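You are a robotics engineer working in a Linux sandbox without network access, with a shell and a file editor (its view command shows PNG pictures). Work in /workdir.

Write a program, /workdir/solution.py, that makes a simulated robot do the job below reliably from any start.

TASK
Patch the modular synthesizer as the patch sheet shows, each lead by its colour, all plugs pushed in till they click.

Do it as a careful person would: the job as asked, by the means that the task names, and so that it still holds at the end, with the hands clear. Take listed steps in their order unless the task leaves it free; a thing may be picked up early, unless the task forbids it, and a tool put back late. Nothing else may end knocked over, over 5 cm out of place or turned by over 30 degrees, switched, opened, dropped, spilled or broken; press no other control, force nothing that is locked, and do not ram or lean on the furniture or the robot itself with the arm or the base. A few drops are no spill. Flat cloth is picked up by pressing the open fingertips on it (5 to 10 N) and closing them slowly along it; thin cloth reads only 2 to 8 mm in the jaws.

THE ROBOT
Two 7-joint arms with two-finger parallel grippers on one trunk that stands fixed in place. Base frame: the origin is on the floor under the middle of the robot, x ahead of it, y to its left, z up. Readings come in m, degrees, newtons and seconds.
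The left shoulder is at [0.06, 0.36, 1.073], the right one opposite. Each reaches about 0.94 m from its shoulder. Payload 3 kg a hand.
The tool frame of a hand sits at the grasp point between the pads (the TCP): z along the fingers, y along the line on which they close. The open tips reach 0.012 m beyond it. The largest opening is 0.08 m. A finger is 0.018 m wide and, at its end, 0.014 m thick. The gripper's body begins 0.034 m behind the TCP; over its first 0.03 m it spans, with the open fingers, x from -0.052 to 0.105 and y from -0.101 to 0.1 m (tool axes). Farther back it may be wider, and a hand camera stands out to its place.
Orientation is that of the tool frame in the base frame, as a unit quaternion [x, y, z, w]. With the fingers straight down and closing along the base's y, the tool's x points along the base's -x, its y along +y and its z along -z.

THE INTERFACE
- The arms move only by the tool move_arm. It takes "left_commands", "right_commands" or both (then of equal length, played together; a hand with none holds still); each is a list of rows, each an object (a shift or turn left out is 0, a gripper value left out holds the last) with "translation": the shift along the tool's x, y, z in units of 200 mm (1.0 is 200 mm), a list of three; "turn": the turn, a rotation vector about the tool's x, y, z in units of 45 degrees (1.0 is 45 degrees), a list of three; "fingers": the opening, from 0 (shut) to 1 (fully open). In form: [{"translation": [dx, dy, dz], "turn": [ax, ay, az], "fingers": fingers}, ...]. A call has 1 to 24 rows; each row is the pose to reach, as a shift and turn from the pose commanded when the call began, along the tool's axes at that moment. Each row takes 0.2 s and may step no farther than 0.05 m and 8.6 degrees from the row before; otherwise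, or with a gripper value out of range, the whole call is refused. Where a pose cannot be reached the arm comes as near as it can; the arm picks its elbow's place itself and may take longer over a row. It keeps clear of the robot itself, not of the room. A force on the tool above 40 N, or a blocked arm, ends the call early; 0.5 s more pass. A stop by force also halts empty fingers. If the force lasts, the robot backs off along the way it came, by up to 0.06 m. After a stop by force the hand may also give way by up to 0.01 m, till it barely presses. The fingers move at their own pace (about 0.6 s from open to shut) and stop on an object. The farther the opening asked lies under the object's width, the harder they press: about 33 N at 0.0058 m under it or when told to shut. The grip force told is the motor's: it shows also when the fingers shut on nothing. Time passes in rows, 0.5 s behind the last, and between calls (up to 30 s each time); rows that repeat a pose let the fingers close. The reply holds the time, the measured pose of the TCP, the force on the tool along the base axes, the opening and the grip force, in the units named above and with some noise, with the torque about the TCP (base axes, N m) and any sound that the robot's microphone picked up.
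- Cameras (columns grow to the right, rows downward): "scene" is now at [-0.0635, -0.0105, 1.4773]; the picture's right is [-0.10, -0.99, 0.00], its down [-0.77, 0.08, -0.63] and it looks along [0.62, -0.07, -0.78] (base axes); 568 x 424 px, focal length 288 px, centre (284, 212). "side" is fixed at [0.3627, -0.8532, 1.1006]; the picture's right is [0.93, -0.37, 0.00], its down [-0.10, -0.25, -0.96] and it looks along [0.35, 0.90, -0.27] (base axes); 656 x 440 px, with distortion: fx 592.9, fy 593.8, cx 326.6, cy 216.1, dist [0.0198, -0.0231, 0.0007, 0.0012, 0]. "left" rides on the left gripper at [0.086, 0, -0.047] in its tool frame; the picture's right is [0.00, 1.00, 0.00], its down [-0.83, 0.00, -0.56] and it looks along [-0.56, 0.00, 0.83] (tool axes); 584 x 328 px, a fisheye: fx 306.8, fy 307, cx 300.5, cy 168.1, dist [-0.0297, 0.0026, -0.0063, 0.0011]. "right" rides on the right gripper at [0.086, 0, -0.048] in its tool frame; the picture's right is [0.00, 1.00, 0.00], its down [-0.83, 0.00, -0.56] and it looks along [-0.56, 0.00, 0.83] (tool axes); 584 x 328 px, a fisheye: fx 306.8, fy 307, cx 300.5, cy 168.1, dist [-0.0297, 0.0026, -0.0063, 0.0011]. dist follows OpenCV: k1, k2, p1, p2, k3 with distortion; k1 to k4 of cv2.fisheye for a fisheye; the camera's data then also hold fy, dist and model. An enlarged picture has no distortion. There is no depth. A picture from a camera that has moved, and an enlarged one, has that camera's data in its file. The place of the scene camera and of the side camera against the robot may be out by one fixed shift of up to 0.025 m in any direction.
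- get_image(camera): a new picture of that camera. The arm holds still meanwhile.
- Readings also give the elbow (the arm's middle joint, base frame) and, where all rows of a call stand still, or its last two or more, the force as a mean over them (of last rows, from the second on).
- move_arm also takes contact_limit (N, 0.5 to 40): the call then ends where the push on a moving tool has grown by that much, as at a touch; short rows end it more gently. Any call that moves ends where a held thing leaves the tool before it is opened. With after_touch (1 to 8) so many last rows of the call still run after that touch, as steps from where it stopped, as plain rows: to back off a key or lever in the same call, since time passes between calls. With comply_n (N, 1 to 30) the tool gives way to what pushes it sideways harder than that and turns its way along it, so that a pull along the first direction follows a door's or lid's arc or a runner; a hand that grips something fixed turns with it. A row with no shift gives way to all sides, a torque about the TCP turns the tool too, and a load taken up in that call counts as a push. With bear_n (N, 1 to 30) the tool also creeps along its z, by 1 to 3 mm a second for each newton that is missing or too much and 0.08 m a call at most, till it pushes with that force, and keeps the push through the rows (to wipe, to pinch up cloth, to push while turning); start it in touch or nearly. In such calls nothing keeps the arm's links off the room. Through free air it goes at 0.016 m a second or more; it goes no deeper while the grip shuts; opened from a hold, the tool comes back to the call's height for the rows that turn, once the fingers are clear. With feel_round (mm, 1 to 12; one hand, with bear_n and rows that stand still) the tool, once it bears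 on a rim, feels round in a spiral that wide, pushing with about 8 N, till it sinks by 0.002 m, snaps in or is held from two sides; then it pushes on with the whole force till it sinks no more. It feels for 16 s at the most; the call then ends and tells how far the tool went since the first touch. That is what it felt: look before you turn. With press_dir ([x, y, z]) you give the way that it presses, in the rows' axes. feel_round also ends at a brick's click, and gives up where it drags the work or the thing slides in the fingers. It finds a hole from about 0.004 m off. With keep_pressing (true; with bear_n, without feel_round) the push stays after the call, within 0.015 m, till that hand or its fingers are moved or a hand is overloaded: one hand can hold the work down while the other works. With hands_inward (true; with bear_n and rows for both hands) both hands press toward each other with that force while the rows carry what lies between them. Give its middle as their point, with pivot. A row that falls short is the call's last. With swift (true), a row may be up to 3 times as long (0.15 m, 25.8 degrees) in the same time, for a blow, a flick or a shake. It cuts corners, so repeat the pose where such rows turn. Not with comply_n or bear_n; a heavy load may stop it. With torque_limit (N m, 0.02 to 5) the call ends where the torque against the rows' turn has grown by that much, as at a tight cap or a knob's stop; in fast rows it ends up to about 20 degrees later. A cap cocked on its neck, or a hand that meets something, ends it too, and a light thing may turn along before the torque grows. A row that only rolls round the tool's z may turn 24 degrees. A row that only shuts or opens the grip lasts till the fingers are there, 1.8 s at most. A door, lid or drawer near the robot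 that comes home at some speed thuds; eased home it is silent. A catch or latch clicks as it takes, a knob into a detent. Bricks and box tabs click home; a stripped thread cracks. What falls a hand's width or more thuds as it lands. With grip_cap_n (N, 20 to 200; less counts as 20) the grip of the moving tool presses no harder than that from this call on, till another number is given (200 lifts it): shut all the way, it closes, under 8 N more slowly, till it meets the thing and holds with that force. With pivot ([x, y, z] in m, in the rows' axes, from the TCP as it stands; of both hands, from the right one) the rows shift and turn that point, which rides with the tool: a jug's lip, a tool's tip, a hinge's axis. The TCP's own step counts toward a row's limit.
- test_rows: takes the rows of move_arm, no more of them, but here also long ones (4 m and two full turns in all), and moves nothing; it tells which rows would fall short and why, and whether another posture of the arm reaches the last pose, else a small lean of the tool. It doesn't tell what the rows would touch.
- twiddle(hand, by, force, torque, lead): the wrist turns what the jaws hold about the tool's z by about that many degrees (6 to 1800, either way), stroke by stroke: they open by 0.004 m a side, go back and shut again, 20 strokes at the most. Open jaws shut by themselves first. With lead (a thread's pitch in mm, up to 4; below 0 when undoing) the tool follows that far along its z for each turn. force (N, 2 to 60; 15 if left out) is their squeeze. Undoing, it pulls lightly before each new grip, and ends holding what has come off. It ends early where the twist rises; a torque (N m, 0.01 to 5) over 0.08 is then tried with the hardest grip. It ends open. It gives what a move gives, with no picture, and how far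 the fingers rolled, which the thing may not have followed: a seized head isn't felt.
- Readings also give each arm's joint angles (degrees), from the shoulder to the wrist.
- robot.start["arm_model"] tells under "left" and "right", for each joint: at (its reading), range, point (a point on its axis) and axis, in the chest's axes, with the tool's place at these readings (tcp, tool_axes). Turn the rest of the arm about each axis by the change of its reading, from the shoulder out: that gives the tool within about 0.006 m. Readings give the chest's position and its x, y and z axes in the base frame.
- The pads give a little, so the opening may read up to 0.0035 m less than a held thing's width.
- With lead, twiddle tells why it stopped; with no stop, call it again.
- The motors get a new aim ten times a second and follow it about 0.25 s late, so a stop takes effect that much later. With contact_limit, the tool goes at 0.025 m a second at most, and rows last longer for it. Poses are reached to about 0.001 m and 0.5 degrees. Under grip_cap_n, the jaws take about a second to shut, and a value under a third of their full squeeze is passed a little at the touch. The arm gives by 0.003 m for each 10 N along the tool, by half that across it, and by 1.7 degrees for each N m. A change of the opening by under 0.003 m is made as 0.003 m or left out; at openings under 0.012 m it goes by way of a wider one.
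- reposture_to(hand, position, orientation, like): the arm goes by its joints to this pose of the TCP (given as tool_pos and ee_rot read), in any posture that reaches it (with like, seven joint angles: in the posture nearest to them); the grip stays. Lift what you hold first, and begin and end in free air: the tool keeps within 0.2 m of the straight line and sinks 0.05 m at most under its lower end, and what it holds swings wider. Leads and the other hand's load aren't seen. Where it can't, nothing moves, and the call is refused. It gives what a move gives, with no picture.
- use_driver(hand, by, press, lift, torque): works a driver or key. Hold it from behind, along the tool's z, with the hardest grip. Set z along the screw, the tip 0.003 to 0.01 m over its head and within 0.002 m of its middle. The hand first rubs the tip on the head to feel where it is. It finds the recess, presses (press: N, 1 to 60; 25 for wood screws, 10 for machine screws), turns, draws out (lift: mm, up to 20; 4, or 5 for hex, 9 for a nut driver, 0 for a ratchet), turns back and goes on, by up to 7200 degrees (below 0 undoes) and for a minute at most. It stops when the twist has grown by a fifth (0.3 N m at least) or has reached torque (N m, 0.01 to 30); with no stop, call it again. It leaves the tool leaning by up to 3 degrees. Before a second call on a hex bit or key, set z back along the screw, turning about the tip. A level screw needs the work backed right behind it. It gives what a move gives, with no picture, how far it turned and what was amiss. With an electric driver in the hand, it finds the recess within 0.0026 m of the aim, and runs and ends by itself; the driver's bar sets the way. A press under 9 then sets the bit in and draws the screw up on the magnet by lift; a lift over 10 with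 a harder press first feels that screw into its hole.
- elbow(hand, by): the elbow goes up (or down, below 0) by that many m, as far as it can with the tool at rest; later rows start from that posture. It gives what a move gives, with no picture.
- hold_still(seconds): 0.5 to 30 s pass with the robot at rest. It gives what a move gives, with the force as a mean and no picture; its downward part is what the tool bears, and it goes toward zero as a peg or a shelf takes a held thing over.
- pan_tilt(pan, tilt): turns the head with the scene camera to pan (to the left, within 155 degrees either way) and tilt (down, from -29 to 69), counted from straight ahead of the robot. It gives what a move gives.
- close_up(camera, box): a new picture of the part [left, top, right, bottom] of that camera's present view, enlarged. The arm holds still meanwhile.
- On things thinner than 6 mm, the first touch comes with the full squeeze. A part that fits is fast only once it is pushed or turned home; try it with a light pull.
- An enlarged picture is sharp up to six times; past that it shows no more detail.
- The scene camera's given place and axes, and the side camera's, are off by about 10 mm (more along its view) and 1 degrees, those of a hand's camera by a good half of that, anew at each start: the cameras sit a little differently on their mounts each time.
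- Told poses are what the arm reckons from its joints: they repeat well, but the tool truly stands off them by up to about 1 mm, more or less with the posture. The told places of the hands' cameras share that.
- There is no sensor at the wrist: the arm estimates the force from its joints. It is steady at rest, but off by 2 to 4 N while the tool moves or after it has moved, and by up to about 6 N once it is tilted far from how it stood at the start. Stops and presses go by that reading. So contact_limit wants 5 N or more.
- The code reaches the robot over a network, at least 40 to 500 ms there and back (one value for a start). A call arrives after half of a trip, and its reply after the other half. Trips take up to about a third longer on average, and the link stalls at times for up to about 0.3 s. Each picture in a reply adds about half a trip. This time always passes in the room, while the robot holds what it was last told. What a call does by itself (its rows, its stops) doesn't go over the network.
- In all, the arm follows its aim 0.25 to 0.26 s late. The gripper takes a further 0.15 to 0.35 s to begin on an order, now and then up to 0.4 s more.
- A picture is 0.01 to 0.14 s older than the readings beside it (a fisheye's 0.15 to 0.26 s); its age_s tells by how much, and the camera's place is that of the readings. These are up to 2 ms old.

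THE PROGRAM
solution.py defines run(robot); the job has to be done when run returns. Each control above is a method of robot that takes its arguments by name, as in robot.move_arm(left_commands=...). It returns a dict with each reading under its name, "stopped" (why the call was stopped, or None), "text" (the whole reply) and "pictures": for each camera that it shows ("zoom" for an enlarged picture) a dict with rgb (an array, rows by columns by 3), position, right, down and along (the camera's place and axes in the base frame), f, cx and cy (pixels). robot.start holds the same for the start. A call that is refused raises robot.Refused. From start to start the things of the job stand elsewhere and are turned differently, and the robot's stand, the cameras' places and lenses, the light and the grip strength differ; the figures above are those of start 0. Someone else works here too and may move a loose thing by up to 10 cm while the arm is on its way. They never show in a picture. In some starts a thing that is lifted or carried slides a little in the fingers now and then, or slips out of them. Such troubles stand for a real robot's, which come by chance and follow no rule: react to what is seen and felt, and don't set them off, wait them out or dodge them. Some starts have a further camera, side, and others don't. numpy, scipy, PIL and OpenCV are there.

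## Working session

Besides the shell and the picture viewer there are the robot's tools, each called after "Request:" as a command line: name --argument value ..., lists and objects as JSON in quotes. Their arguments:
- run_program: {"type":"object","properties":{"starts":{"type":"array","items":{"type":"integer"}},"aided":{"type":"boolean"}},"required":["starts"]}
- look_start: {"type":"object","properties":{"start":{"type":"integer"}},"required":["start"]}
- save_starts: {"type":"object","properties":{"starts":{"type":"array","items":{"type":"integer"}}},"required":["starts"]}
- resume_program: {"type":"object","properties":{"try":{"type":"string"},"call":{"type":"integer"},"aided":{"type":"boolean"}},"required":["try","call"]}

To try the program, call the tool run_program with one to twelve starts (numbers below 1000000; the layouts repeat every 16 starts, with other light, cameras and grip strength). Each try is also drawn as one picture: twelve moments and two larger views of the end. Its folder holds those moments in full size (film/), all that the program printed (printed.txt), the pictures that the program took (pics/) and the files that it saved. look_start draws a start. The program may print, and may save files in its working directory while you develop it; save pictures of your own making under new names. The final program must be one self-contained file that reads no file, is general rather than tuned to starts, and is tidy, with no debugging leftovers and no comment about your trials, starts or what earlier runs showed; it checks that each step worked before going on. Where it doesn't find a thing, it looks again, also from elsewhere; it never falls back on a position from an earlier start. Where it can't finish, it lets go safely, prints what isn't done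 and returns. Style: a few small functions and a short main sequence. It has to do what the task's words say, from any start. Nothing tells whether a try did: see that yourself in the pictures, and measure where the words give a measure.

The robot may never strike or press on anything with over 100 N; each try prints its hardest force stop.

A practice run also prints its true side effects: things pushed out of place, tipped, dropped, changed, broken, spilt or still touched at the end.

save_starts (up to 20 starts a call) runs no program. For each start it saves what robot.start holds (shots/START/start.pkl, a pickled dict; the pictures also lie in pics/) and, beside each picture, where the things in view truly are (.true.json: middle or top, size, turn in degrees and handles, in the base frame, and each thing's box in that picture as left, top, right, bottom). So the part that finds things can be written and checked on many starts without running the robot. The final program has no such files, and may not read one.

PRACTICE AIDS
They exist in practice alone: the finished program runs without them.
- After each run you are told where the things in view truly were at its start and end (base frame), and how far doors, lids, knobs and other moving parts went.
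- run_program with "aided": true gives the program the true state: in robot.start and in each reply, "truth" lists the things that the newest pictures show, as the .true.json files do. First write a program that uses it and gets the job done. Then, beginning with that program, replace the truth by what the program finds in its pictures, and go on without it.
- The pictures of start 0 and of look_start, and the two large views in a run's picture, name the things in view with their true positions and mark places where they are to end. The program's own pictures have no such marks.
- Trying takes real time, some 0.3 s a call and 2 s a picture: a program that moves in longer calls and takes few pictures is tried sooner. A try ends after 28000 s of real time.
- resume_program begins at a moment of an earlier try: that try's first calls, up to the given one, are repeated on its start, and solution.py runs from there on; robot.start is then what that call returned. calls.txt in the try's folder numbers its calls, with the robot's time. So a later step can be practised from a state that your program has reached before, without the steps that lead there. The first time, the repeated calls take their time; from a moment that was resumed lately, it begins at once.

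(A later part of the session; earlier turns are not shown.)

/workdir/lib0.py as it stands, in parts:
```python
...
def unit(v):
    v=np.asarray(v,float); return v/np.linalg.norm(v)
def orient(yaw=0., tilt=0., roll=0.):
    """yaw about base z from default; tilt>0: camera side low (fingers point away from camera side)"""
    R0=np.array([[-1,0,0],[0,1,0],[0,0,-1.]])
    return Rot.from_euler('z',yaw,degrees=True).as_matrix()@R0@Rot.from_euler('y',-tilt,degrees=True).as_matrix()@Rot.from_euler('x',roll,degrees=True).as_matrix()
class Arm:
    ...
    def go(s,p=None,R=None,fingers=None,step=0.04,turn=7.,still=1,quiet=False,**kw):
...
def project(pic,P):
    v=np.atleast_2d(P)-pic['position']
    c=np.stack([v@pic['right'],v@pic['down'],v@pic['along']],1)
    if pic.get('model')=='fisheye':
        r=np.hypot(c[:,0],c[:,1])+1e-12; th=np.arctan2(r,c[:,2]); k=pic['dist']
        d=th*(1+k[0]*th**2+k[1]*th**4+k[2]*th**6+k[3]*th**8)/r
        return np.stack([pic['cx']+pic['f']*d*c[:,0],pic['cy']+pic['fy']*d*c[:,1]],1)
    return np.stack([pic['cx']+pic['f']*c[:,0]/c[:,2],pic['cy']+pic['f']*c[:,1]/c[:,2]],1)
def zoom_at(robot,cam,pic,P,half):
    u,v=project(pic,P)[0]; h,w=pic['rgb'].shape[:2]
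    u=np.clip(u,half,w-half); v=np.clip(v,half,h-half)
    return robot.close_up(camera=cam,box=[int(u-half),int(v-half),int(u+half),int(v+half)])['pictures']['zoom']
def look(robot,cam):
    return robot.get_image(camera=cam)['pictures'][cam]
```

```bash
cd /workdir; ls runs; cat runs/003*/printed.txt; ls runs/003*/pics/*.png
```

```text
002_start0
003_start0
left t 2.7 at [0.5499 0.1497 0.9997] err 0.0004 0.3 F [1.2, -0.1, -0.3] w 0.0109 0.1 q [13.3, 2.5, 10.0, 126.7, -0.5, 51.1, 23.5] None []
right t 6.6 at [ 0.5497 -0.1197  0.9307] err 0.0008 0.1 F [1.9, -0.5, 0.5] w 0.0801 0.1 q [33.7, 13.7, -20.8, 131.3, 81.4, 59.3, -137.1] None []
left t 11.0 at [0.5497 0.1202 0.9997] err 0.0005 0.1 F [1.3, -0.2, -0.6] w 0.0109 0.1 q [17.1, 4.3, 9.0, 124.3, -0.8, 51.5, 116.7] None []
left t 17.3 at [0.5496 0.1201 1.    ] err 0.0004 0.2 F [2.7, -1.3, 1.6] w 0.0479 0.1 q [11.4, 4.4, 14.8, 124.2, -1.3, 51.6, -49.2] None []
left t 18.6 at [0.5497 0.1202 1.0001] err 0.0004 0.2 F [0.9, -2.4, 0.5] w 0.0479 0.0 q [10.9, 4.4, 15.3, 124.2, -1.4, 51.6, -63.0] None []
left t 22.0 at [0.5497 0.1202 1.0001] err 0.0004 0.2 F [0.9, -2.4, 0.6] w 0.0109 0.1 q [10.9, 4.4, 15.3, 124.2, -1.4, 51.6, -62.9] None []
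left t 25.8 at [0.4995 0.4007 1.0304] err 0.0009 0.2 F [2.2, -3.1, -0.2] w 0.0109 0.0 q [-7.8, -15.4, 2.4, 141.9, 0.9, 53.4, -6.0] None []
right t 29.4 at [0.7233 0.0868 0.9061] err 0.0851 26.6 F [-0.1, 0.6, 1.6] w 0.0801 0.0 q [40.4, 71.0, -29.0, 32.7, 39.4, 83.1, 3.2] None ['right hand out of reach, approached as far as the arm can: row 14 (row 14: the arm is stretched; short by 0.022 m and 7.0 degrees)']
right t 31.1 at [0.7232 0.086  0.9065] err 0.0800 26.3 F [0.0, 1.2, 3.1] w 0.0801 0.1 q [38.0, 74.1, -27.3, 25.8, 37.9, 85.9, 5.3] None ['right hand out of reach, approached as far as the arm can: row 1 (row 1: the arm is stretched; short by 0.019 m and 6.0 degrees)']
right t 32.9 at [0.7303 0.0626 0.9052] err 0.1770 23.3 F [0.7, 0.1, -0.2] w 0.0801 0.1 q [36.1, 74.1, -26.8, 25.6, 37.0, 87.8, 6.4] None ['right hand out of reach, approached as far as the arm can: row 1 (row 1: the arm is stretched; short by 0.011 m and 1.0 degrees)']
right t 35.6 at [ 0.7995 -0.0999  0.879 ] err 0.0011 0.2 F [1.5, 1.7, 0.9] w 0.0801 0.0 q [38.8, 64.7, -38.2, 54.3, 36.4, 71.0, -23.3] None []
right t 39.0 at [0.7793 0.0298 0.8797] err 0.0008 0.1 F [0.1, 0.0, 1.0] w 0.0801 0.1 q [47.9, 73.5, -45.6, 41.9, 36.9, 69.7, 50.7] None []
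right t 41.8 at [0.7784 0.1048 0.8801] err 0.0452 18.9 F [-0.6, 0.9, -0.1] w 0.0801 0.1 q [44.4, 80.8, -40.9, 25.5, 34.3, 64.7, 28.5] None ['right hand out of reach, approached as far as the arm can: row 6 (row 6: the arm is stretched; short by 0.016 m and 6.0 degrees)']
right t 45.0 at [ 0.6406 -0.0205  0.8395] err 0.0009 0.4 F [0.8, -0.6, 1.0] w 0.0801 0.0 q [43.5, 60.9, -29.5, 61.5, 36.0, 92.9, 13.2] None []
runs/003_start0/pics/000_left.png
runs/003_start0/pics/000_right.png
runs/003_start0/pics/000_scene.png
runs/003_start0/pics/000_side.png
runs/003_start0/pics/005_right.png
runs/003_start0/pics/006_zoom.png
runs/003_start0/pics/007_zoom.png
runs/003_start0/pics/009_right.png
runs/003_start0/pics/010_zoom.png
runs/003_start0/pics/011_zoom.png
runs/003_start0/pics/016_right.png
runs/003_start0/pics/017_zoom.png
runs/003_start0/pics/018_zoom.png
runs/003_start0/pics/019_left.png
runs/003_start0/pics/021_left.png
runs/003_start0/pics/025_right.png
runs/003_start0/pics/026_zoom.png
runs/003_start0/pics/029_right.png
runs/003_start0/pics/030_zoom.png
runs/003_start0/pics/032_right.png
runs/003_start0/pics/033_zoom.png
runs/003_start0/pics/035_right.png
runs/003_start0/pics/036_zoom.png
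runs/003_start0/pics/039_right.png
runs/003_start0/pics/040_zoom.png
runs/003_start0/pics/042_right.png
runs/003_start0/pics/043_zoom.png
runs/003_start0/pics/046_right.png
runs/003_start0/pics/047_zoom.png
```

```bash
cd /workdir; cat > mont.py <<'EOF'
import sys,cv2,numpy as np,glob
def mont(files,out,cols=3,cell=584,rot=False):
    ims=[]
    for f in files:
        a=cv2.imread(f)
        if rot: a=np.ascontiguousarray(a[::-1,::-1])
        s=cell/a.shape[1]
        a=cv2.resize(a,None,fx=s,fy=s,interpolation=cv2.INTER_AREA if s<1 else cv2.INTER_CUBIC)[:,:cell]
        cv2.putText(a,f.split('/')[-1][:-4],(4,16),0,0.5,(0,255,255),1)
        ims.append(a)
    rows=[]
    for i in range(0,len(ims),cols):
        r=ims[i:i+cols]; h=max(a.shape[0] for a in r)
        r=[np.pad(a,((0,h-a.shape[0]),(0,cell-a.shape[1]),(0,0))) for a in r]
        r+= [np.zeros((h,cell,3),np.uint8)]*(cols-len(r))
        rows.append(np.hstack(r))
    cv2.imwrite(out,np.vstack(rows))
if __name__=='__main__':
    run=glob.glob('runs/%s*'%sys.argv[1])[0]; cols=int(sys.argv[2]); cell=int(sys.argv[3])
    fs=[]
    for a in sys.argv[4:]:
        if '-' in a:
            lo,hi=map(int,a.split('-'))
            for i in range(lo,hi+1): fs+=sorted(glob.glob(run+'/pics/%03d_*.png'%i))
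        else: fs+=sorted(glob.glob(run+'/pics/%03d_*.png'%int(a)))
    mont(fs,'v/m.png',cols,cell)
EOF
python3 mont.py 003 3 584 5-21
```

```text
(no output)
```

View /workdir/v/m.png

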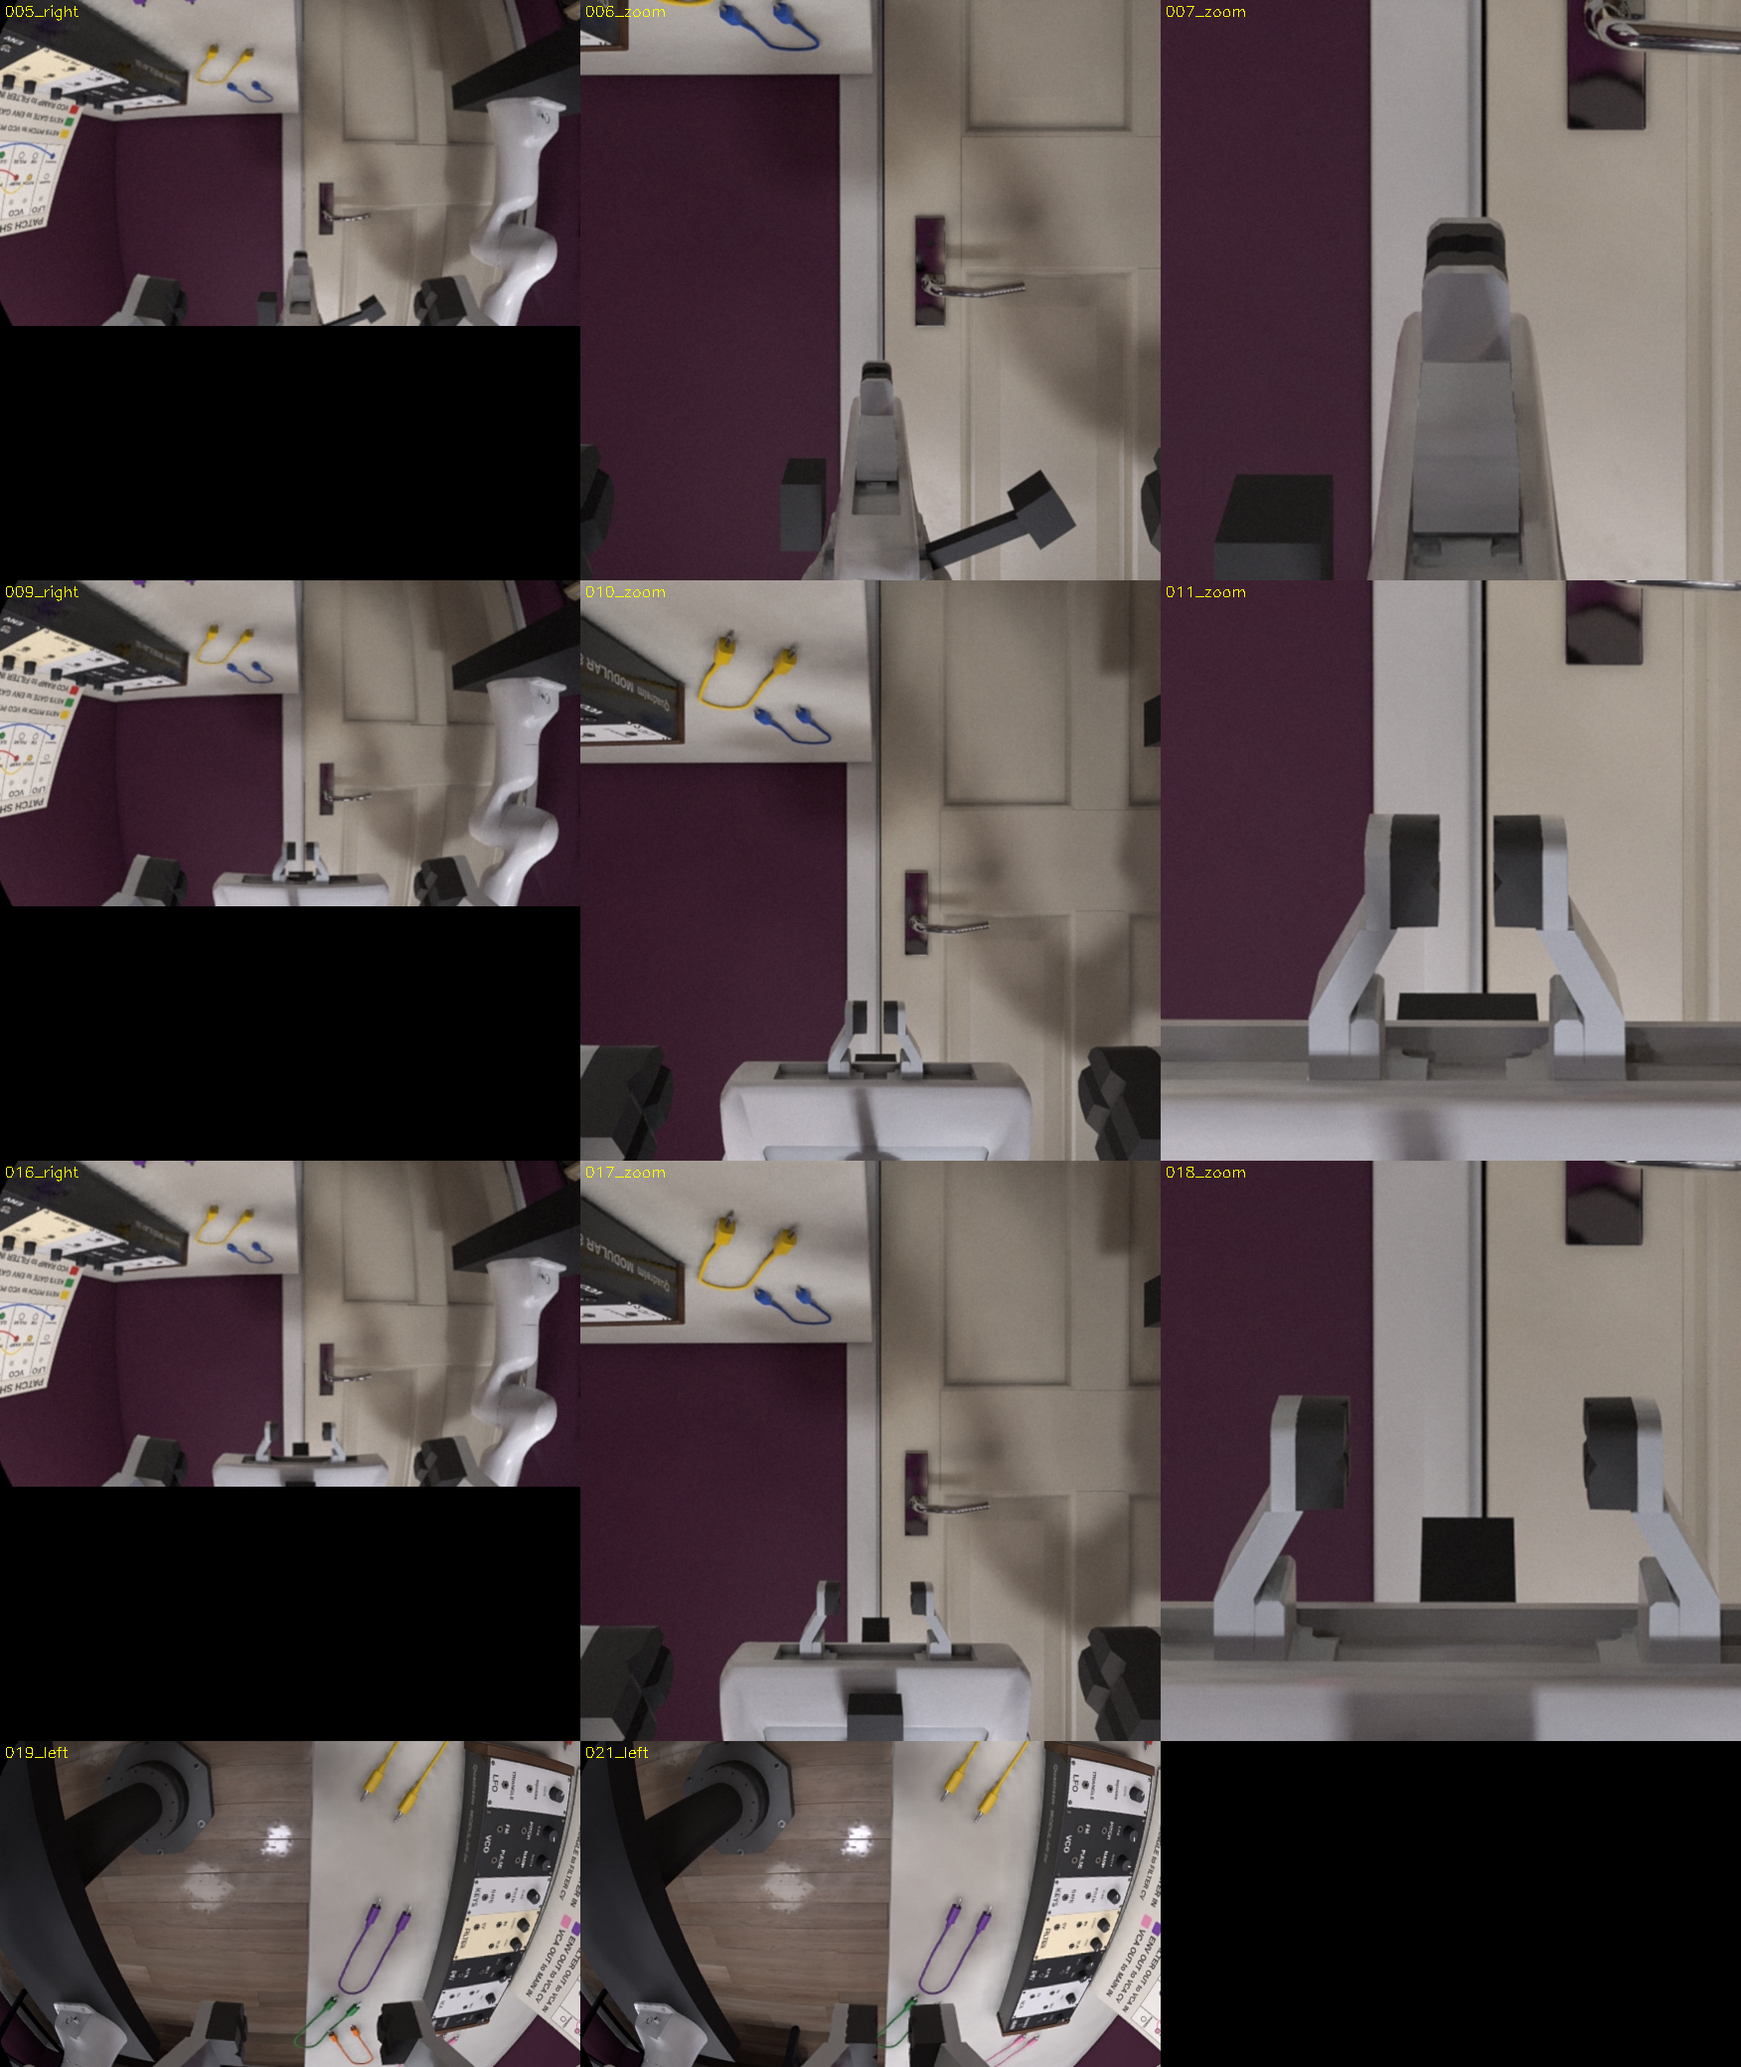

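```bash
cd /workdir; python3 mont.py 003 3 584 26 30 33 36 40 43 47 35 39
```

```text
(no output)
```

View /workdir/v/m.png

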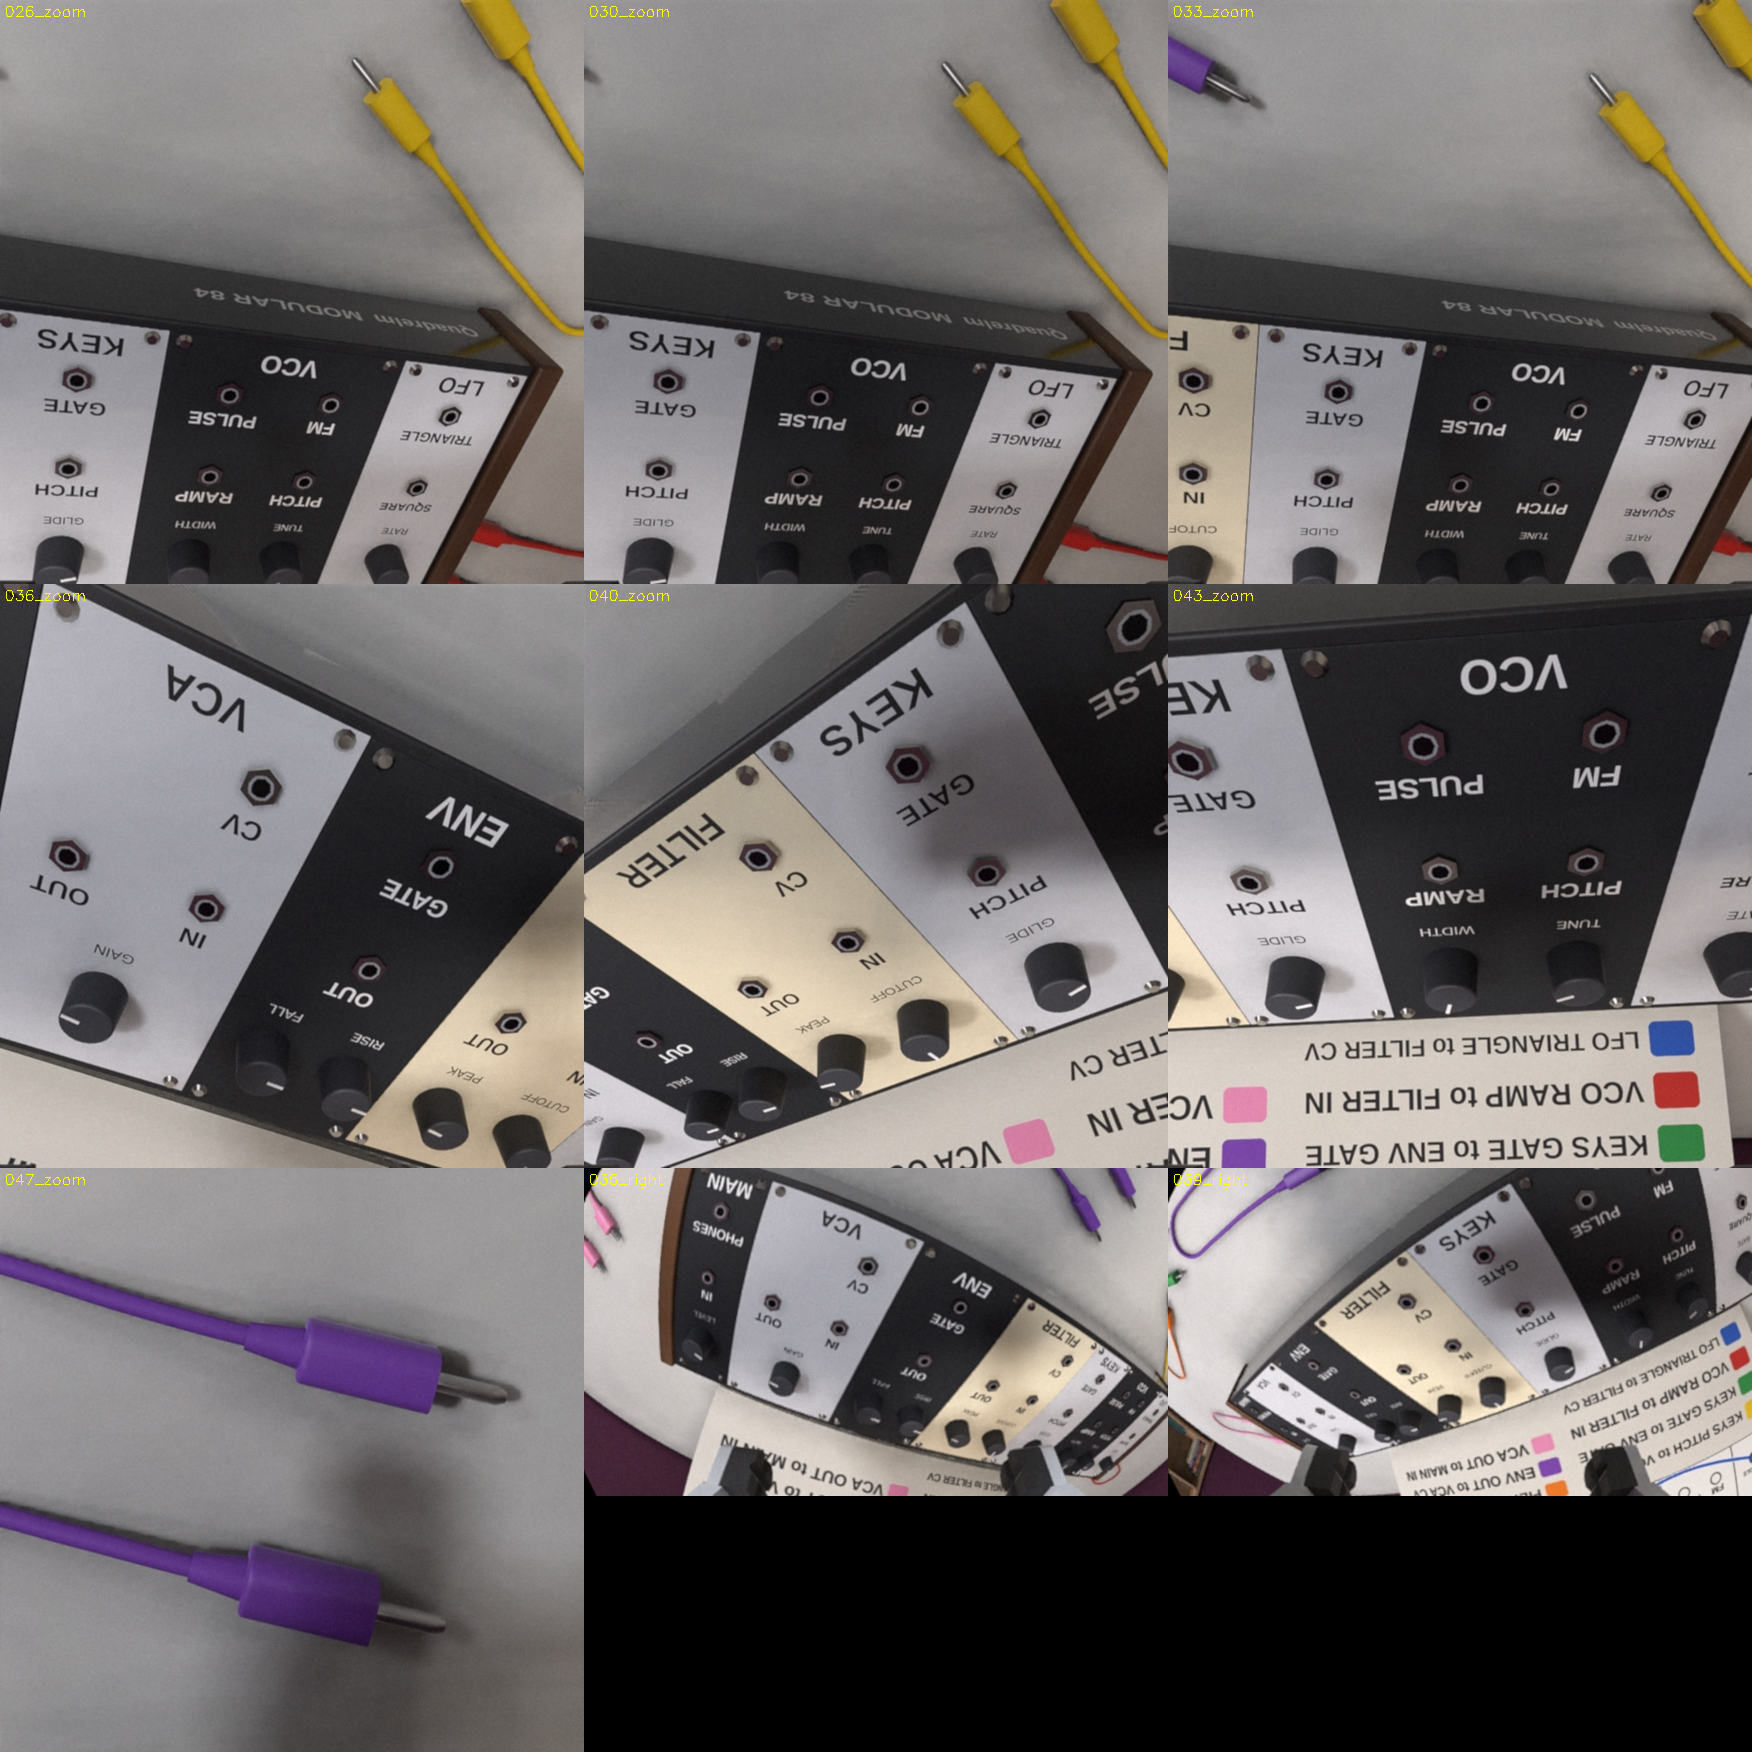

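```bash
cd /workdir; cat > dev.py <<'EOF'
import json,cv2,glob,numpy as np
def load(run,n,cam=None):
    d=glob.glob('runs/%s*'%run)[0]
    f=sorted(glob.glob(d+'/pics/%03d_%s.png'%(n,cam or '*')))[0]
    return loadf(f)
def loadf(f):
    p=json.load(open(f[:-4]+'.json'))
    for k in ('position','right','down','along','dist'):
        if k in p: p[k]=np.array(p[k],float)
    p['rgb']=cv2.imread(f)[...,::-1].copy()
    return p
EOF
cat > ba0.py <<'EOF'
from dev import *
from lib0 import *
from scipy.optimize import least_squares
obs={
26:dict(kg=(77,380),kp=(68,468),pulse=(230,395),ramp=(210,476),fm=(330,405),vp=(304,482),tri=(450,416),sq=(417,488)),
33:dict(fcv=(25,381),fin=(24,474),kg=(170,392),kp=(158,479),pulse=(313,403),ramp=(292,485),fm=(410,411),vp=(383,489),tri=(526,419),sq=(493,493)),
36:dict(acv=(261,204),aout=(68,272),ain=(206,325),eg=(441,282),eout=(369,386),fout=(511,439)),
40:dict(pulse=(550,43),kg=(323,182),kp=(403,290),fcv=(174,273),fin=(263,359),fout=(168,405),eout=(63,457)),
43:dict(kg=(22,177),kp=(81,298),pulse=(254,162),ramp=(271,287),fm=(436,149),vp=(418,278)),
}
def refine(p,uv,r=7):
    g=cv2.cvtColor(p['rgb'],cv2.COLOR_RGB2GRAY).astype(float)
    u,v=map(int,uv); R=16
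    sub=cv2.GaussianBlur(g,(0,0),0.7)[max(v-R,0):v+R+1,max(u-R,0):u+R+1]; u0,v0=max(u-R,0),max(v-R,0)
    m=(sub<35).astype(np.uint8); n,lab=cv2.connectedComponents(m,connectivity=4)
    l=lab[v-v0,u-u0]; ys,xs=np.nonzero(lab==l)
    if l==0 or len(xs)>500: print('bad',uv); return np.array(uv,float)
    return np.array([xs.mean()+u0,ys.mean()+v0])
pics={n:load('003',n) for n in obs}
O=[(n,k,refine(pics[n],uv)) for n in obs for k,uv in obs[n].items()]
names=sorted({k for _,k,_ in O})
def corr(p,x):
    A=np.stack([p['right'],p['down'],p['along']],1); q=dict(p)
    q['position']=p['position']+A@x[:3]; B=A@Rot.from_rotvec(x[3:6]).as_matrix()
    q['right'],q['down'],q['along']=B.T; return q
def res(x):
    z=x[6]; P={k:np.r_[x[7+2*i:9+2*i],z] for i,k in enumerate(names)}
    return np.concatenate([project(corr(pics[n],x),P[k])[0]-(uv+0.5) for n,k,uv in O]+[x[:3]/0.01,x[3:6]/0.02])
x0=np.r_[np.zeros(6),0.79,np.tile([0.78,0.05],len(names))]
s=least_squares(res,x0,x_scale=0.01)
print(s.x[:7],np.sqrt(np.mean(s.fun**2)), np.sqrt(np.diag(np.linalg.inv(s.jac.T@s.jac)))[:9])
P={k:s.x[7+2*i:9+2*i] for i,k in enumerate(names)}
u=unit(P['aout']-P['sq']); v=np.array([-u[1],u[0]])
for k in sorted(names,key=lambda k:P[k]@u): print(k,P[k].round(4),np.round([(P[k]-P['sq'])@u*1000,(P[k]-P['sq'])@v*1000],2))
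# rectified mosaic
W,H=2000,800; sc=4000
gx,gy=np.meshgrid(np.arange(W),np.arange(H))
X=(gx/sc-0.06); Y=(0.08-gy/sc)
pts=np.stack([P['sq'][0]+X*u[0]+Y*v[0],P['sq'][1]+X*u[1]+Y*v[1],X*0+s.x[6]],-1).reshape(-1,3)
outs=[]
for n in (33,35,36):
    p=corr(load('003',n),s.x); uv=project(p,pts).reshape(H,W,2).astype(np.float32)-0.5
    outs.append(cv2.remap(p['rgb'],uv[...,0],uv[...,1],cv2.INTER_LINEAR))
cv2.imwrite('v/a.png',np.vstack(outs[:2])[...,::-1])
EOF
python3 ba0.py
```

```text
[-2.10924671e-04 -3.92689668e-03  5.64374381e-03 -1.27815774e-03
 -7.11708356e-03  2.05816276e-03  7.93868644e-01] 0.22123500399845852 [0.00044416 0.00117499 0.00066143 0.00336705 0.00247847 0.00169939
 0.00097343 0.0003623  0.00037297]
sq [0.7813 0.1836] [0. 0.]
tri [0.7455 0.1806] [  0.05 -35.98]
vp [0.7853 0.1357] [4.807e+01 2.000e-02]
fm [0.7495 0.1327] [ 48.12 -36.  ]
ramp [0.7883 0.0998] [84.08  0.  ]
pulse [0.7524 0.0968] [ 84.09 -36.01]
kp [0.7923 0.052 ] [1.321e+02 2.000e-02]
kg [0.7565 0.049 ] [132.11 -35.97]
fin [0.796  0.0092] [1.7505e+02 1.4000e-01]
fcv [0.7601 0.0061] [175.08 -35.91]
fout [ 0.799  -0.0267] [2.1105e+02 8.0000e-02]
eout [ 0.803  -0.0746] [2.5912e+02 1.0000e-01]
eg [ 0.7671 -0.0777] [259.18 -35.97]
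ain [ 0.8069 -0.1225] [3.0719e+02 5.0000e-02]
acv [ 0.771  -0.1256] [307.24 -36.  ]
aout [ 0.8099 -0.1584] [343.18   0.  ]
```

View /workdir/v/a.png

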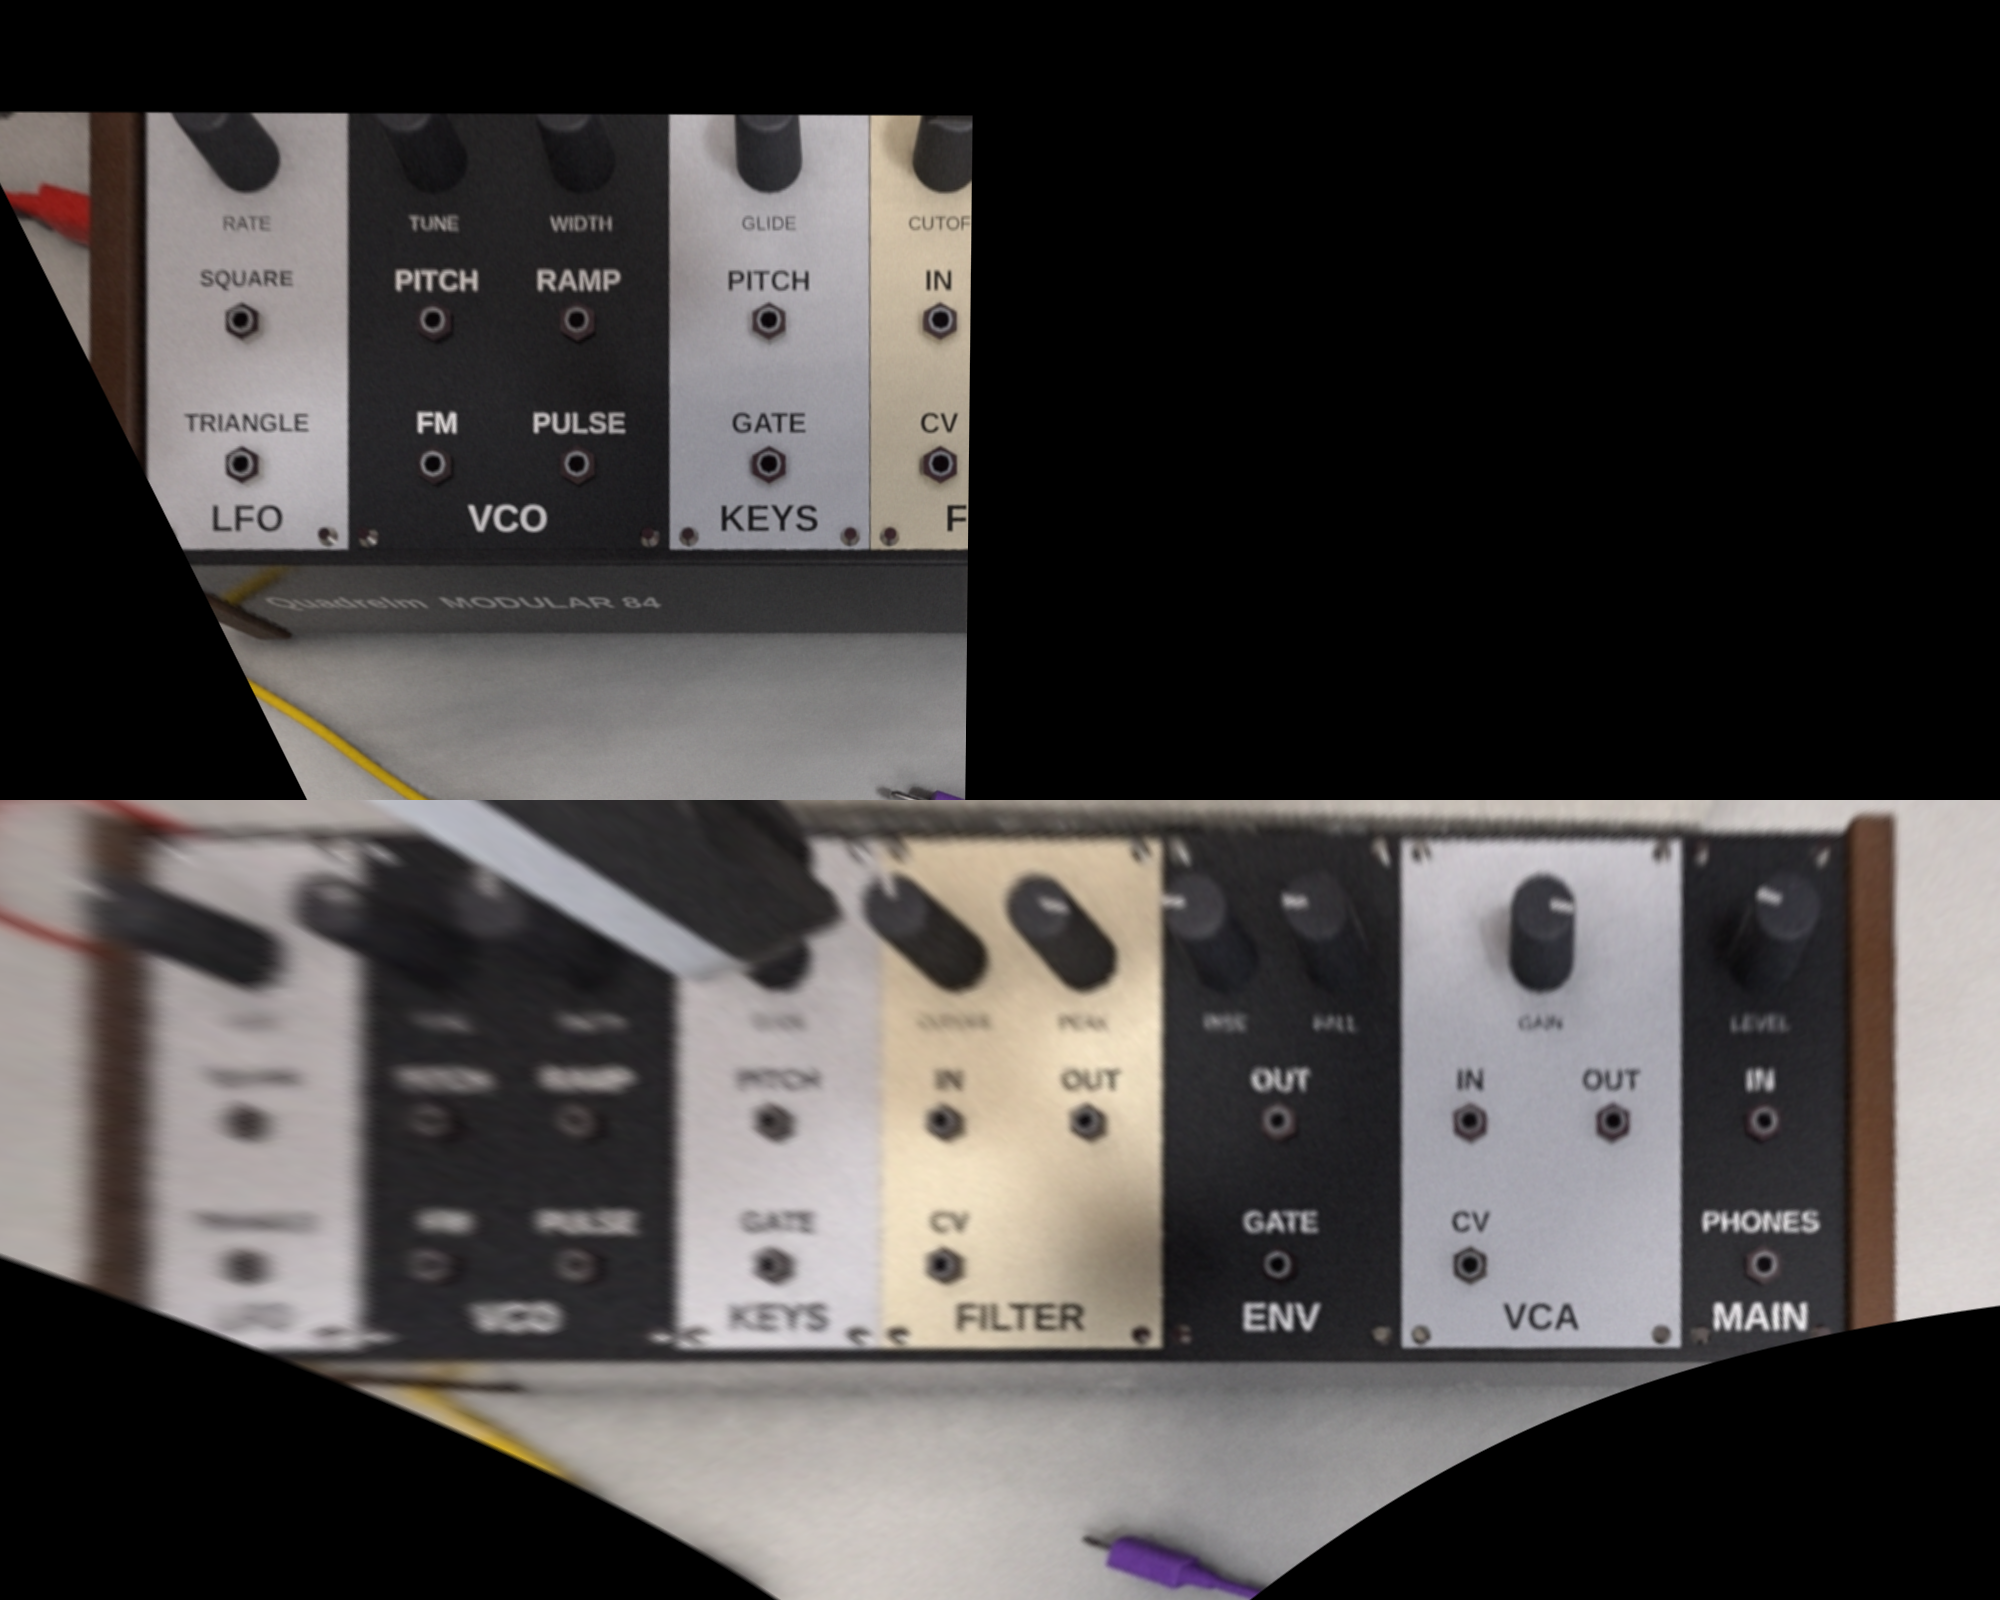

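```bash
cd /workdir; cat > e2.py <<'EOF'
def side(robot,P,half=110):
    return zoom_at(robot,'side',robot.start['pictures']['side'],P,half)
def run(robot):
    L,R=Arm(robot,'left'),Arm(robot,'right')
    R.go([0.35,-0.4,1.1])
    c=np.array([0.626,0.303,0.7455]); a=unit([0.626-0.624,0.303-0.325,0])
    yaw=np.degrees(np.arctan2(-a[1],-a[0])); al=42
    Q=orient(yaw,-al)
    print(yaw,Q)
    tcp=c-a*0.005+np.array([0,0,0.0105])
    L.go(tcp+[0,0,0.08],Q,fingers=0.35,still=2)
    p=look(robot,'left'); zoom_at(robot,'left',p,c,60)
    L.go(tcp+[0,0,0.008])
    L.go(tcp-[0,0,0.006],step=0.002,contact_limit=6)
    side(robot,c,55)
    L.go(L.p+[0,0,0.001])
    L.go(fingers=0,still=0)
    p=look(robot,'left'); zoom_at(robot,'left',p,c,50)
    L.go(L.p+[0,0,0.06])
    side(robot,L.p)
    p=look(robot,'left'); zoom_at(robot,'left',p,c+[0,0,0.06],50)
    L.go(L.p+[0,0,0.14])
    side(robot,L.p-[0,0,0.08])
    L.go([0.62,0.18,0.95],orient(0,90-al),still=3)
    side(robot,L.p-[0,0,0.08])
    look(robot,'scene')
    p=look(robot,'left'); zoom_at(robot,'left',p,L.p-[0,0,0.015],50)
    L.go([0.7455-0.01,0.1806,0.88],still=3)
    side(robot,L.p-[0,0,0.04],90)
    p=look(robot,'left'); zoom_at(robot,'left',p,L.p-[0,0,0.015],50)
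    L.go([0.7455-0.01,0.1806,0.84],still=3)
    side(robot,L.p-[0,0,0.0],60)
    p=look(robot,'left'); zoom_at(robot,'left',p,L.p-[0,0,0.03],50)
EOF
cat lib0.py e2.py > solution.py
```

```text
(no output)
```

Request:
run_program --starts '[0]'

```text
start 0: the program ran to its end; ended at 29 s after 30 calls; force stops 0; side effects: syn blue lead b is still touched; picture: runs/004_start0/film.png
truly, at the start (base frame, m): yellow patch lead middle [0.679, 0.228, 0.743]; yellow plug middle [0.656, 0.135, 0.745], turned -68.0 degrees; yellow plug middle [0.617, 0.155, 0.745], turned -167.0 degrees; green patch lead middle [0.573, -0.277, 0.743]; green plug middle [0.593, -0.183, 0.745], turned 15.0 degrees; green plug middle [0.633, -0.202, 0.745], turned 5.0 degrees; red patch lead middle [0.886, 0.368, 0.743]; red plug middle [0.891, 0.272, 0.745], turned -150.0 degrees; red plug middle [0.847, 0.28, 0.745], turned -150.0 degrees; blue patch lead middle [0.638, 0.398, 0.743]; blue plug middle [0.67, 0.308, 0.745], turned -134.0 degrees; blue plug middle [0.626, 0.303, 0.745], turned -34.0 degrees; orange patch lead middle [0.663, -0.365, 0.743]; orange plug middle [0.606, -0.288, 0.745], turned 62.0 degrees; orange plug middle [0.645, -0.27, 0.745], turned 64.0 degrees; purple patch lead middle [0.635, -0.101, 0.743]
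truly, at the end (base frame, m): yellow patch lead middle [0.679, 0.228, 0.743]; yellow plug middle [0.656, 0.135, 0.745], turned -66.0 degrees; yellow plug middle [0.617, 0.155, 0.745], turned -67.0 degrees; green patch lead middle [0.573, -0.277, 0.743]; green plug middle [0.593, -0.183, 0.745], turned 15.0 degrees; green plug middle [0.633, -0.202, 0.745], turned 5.0 degrees; red patch lead middle [0.886, 0.368, 0.743]; red plug middle [0.847, 0.28, 0.745], turned -150.0 degrees; blue patch lead middle [0.784, 0.224, 0.815]; blue plug middle [0.701, 0.276, 0.747], turned 55.0 degrees; blue plug middle [0.747, 0.181, 0.835], turned -1.0 degrees; orange patch lead middle [0.663, -0.365, 0.743]; orange plug middle [0.606, -0.288, 0.745], turned 62.0 degrees; orange plug middle [0.645, -0.27, 0.745], turned 64.0 degrees; purple patch lead middle [0.635, -0.101, 0.743]; purple plug middle [0.635, -0.005, 0.745], turned 126.0 degrees
right t 1.9 at [ 0.3501 -0.3998  1.1004] err 0.0005 0.1 F [0.2, -0.2, -0.5] w 0.0801 0.0 q [-1.3, -49.7, -5.5, 156.5, -4.3, 73.1, -3.6] None []
95.1944289077348 [[ 0.06728117 -0.99589321  0.06058024]
 [-0.74009288 -0.09053575 -0.66638263]
 [ 0.66913061  0.         -0.74314483]]
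left t 6.0 at [0.6257 0.3082 0.8365] err 0.0006 0.1 F [-0.8, -1.9, 0.4] w 0.028 0.0 q [-4.1, 28.1, 0.2, 119.5, 60.1, 50.4, 43.8] None []
left t 7.8 at [0.6249 0.3088 0.7637] err 0.0011 0.1 F [-0.8, -2.8, -0.1] w 0.028 0.1 q [-5.0, 38.0, 1.7, 115.6, 64.1, 46.8, 37.4] None []
left t 10.0 at [0.6252 0.3087 0.7543] err 0.0044 0.1 F [1.1, -1.2, 1.8] w 0.028 0.1 q [-5.1, 39.3, 1.9, 114.9, 64.5, 46.4, 36.7] stopped in row 8 (left hand): the force on the tool changed by as much as was asked; the commanded pose now lies on the row's line, as far along as the tool got ["stopped in row 8 (left hand): the force on the tool changed by as much as was asked; the commanded pose now lies on the row's line, as far along as the tool got"]
left t 11.4 at [0.6253 0.3084 0.7557] err 0.0005 0.0 F [1.0, -1.4, 0.8] w 0.028 0.1 q [-5.1, 39.2, 1.9, 115.0, 64.5, 46.3, 36.7] None []
left t 12.7 at [0.6252 0.3084 0.7557] err 0.0005 0.0 F [0.9, -1.4, 0.8] w 0.0101 33.3 q [-5.1, 39.2, 1.9, 115.0, 64.5, 46.3, 36.7] None []
left t 14.5 at [0.6253 0.3086 0.815 ] err 0.0003 0.0 F [1.6, -0.1, 0.6] w 0.0101 33.4 q [-4.6, 30.9, 0.9, 118.6, 61.2, 49.2, 41.9] None []
left t 17.0 at [0.6253 0.3082 0.9557] err 0.0006 0.0 F [3.0, -2.3, 0.9] w 0.0101 32.9 q [-3.8, 14.2, -1.3, 121.3, 52.6, 58.0, 55.4] None []
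left t 22.2 at [0.6207 0.1798 0.9505] err 0.0009 0.2 F [0.3, -2.2, -1.6] w 0.0101 33.6 q [86.2, 42.5, -78.2, 137.8, -47.3, -26.4, 83.4] None []
left t 25.4 at [0.7359 0.1808 0.8799] err 0.0005 0.2 F [2.4, -2.5, -2.3] w 0.0101 32.8 q [57.5, 52.2, -55.3, 113.1, -44.3, -23.6, 82.4] None []
left t 27.9 at [0.7362 0.1807 0.8394] err 0.0009 0.2 F [3.7, -1.8, -1.6] w 0.0101 33.0 q [57.6, 59.3, -54.9, 111.7, -38.1, -26.8, 81.8] None []
```

```bash
cd /workdir; python3 mont.py 004 4 480 1-80
```

```text
(no output)
```

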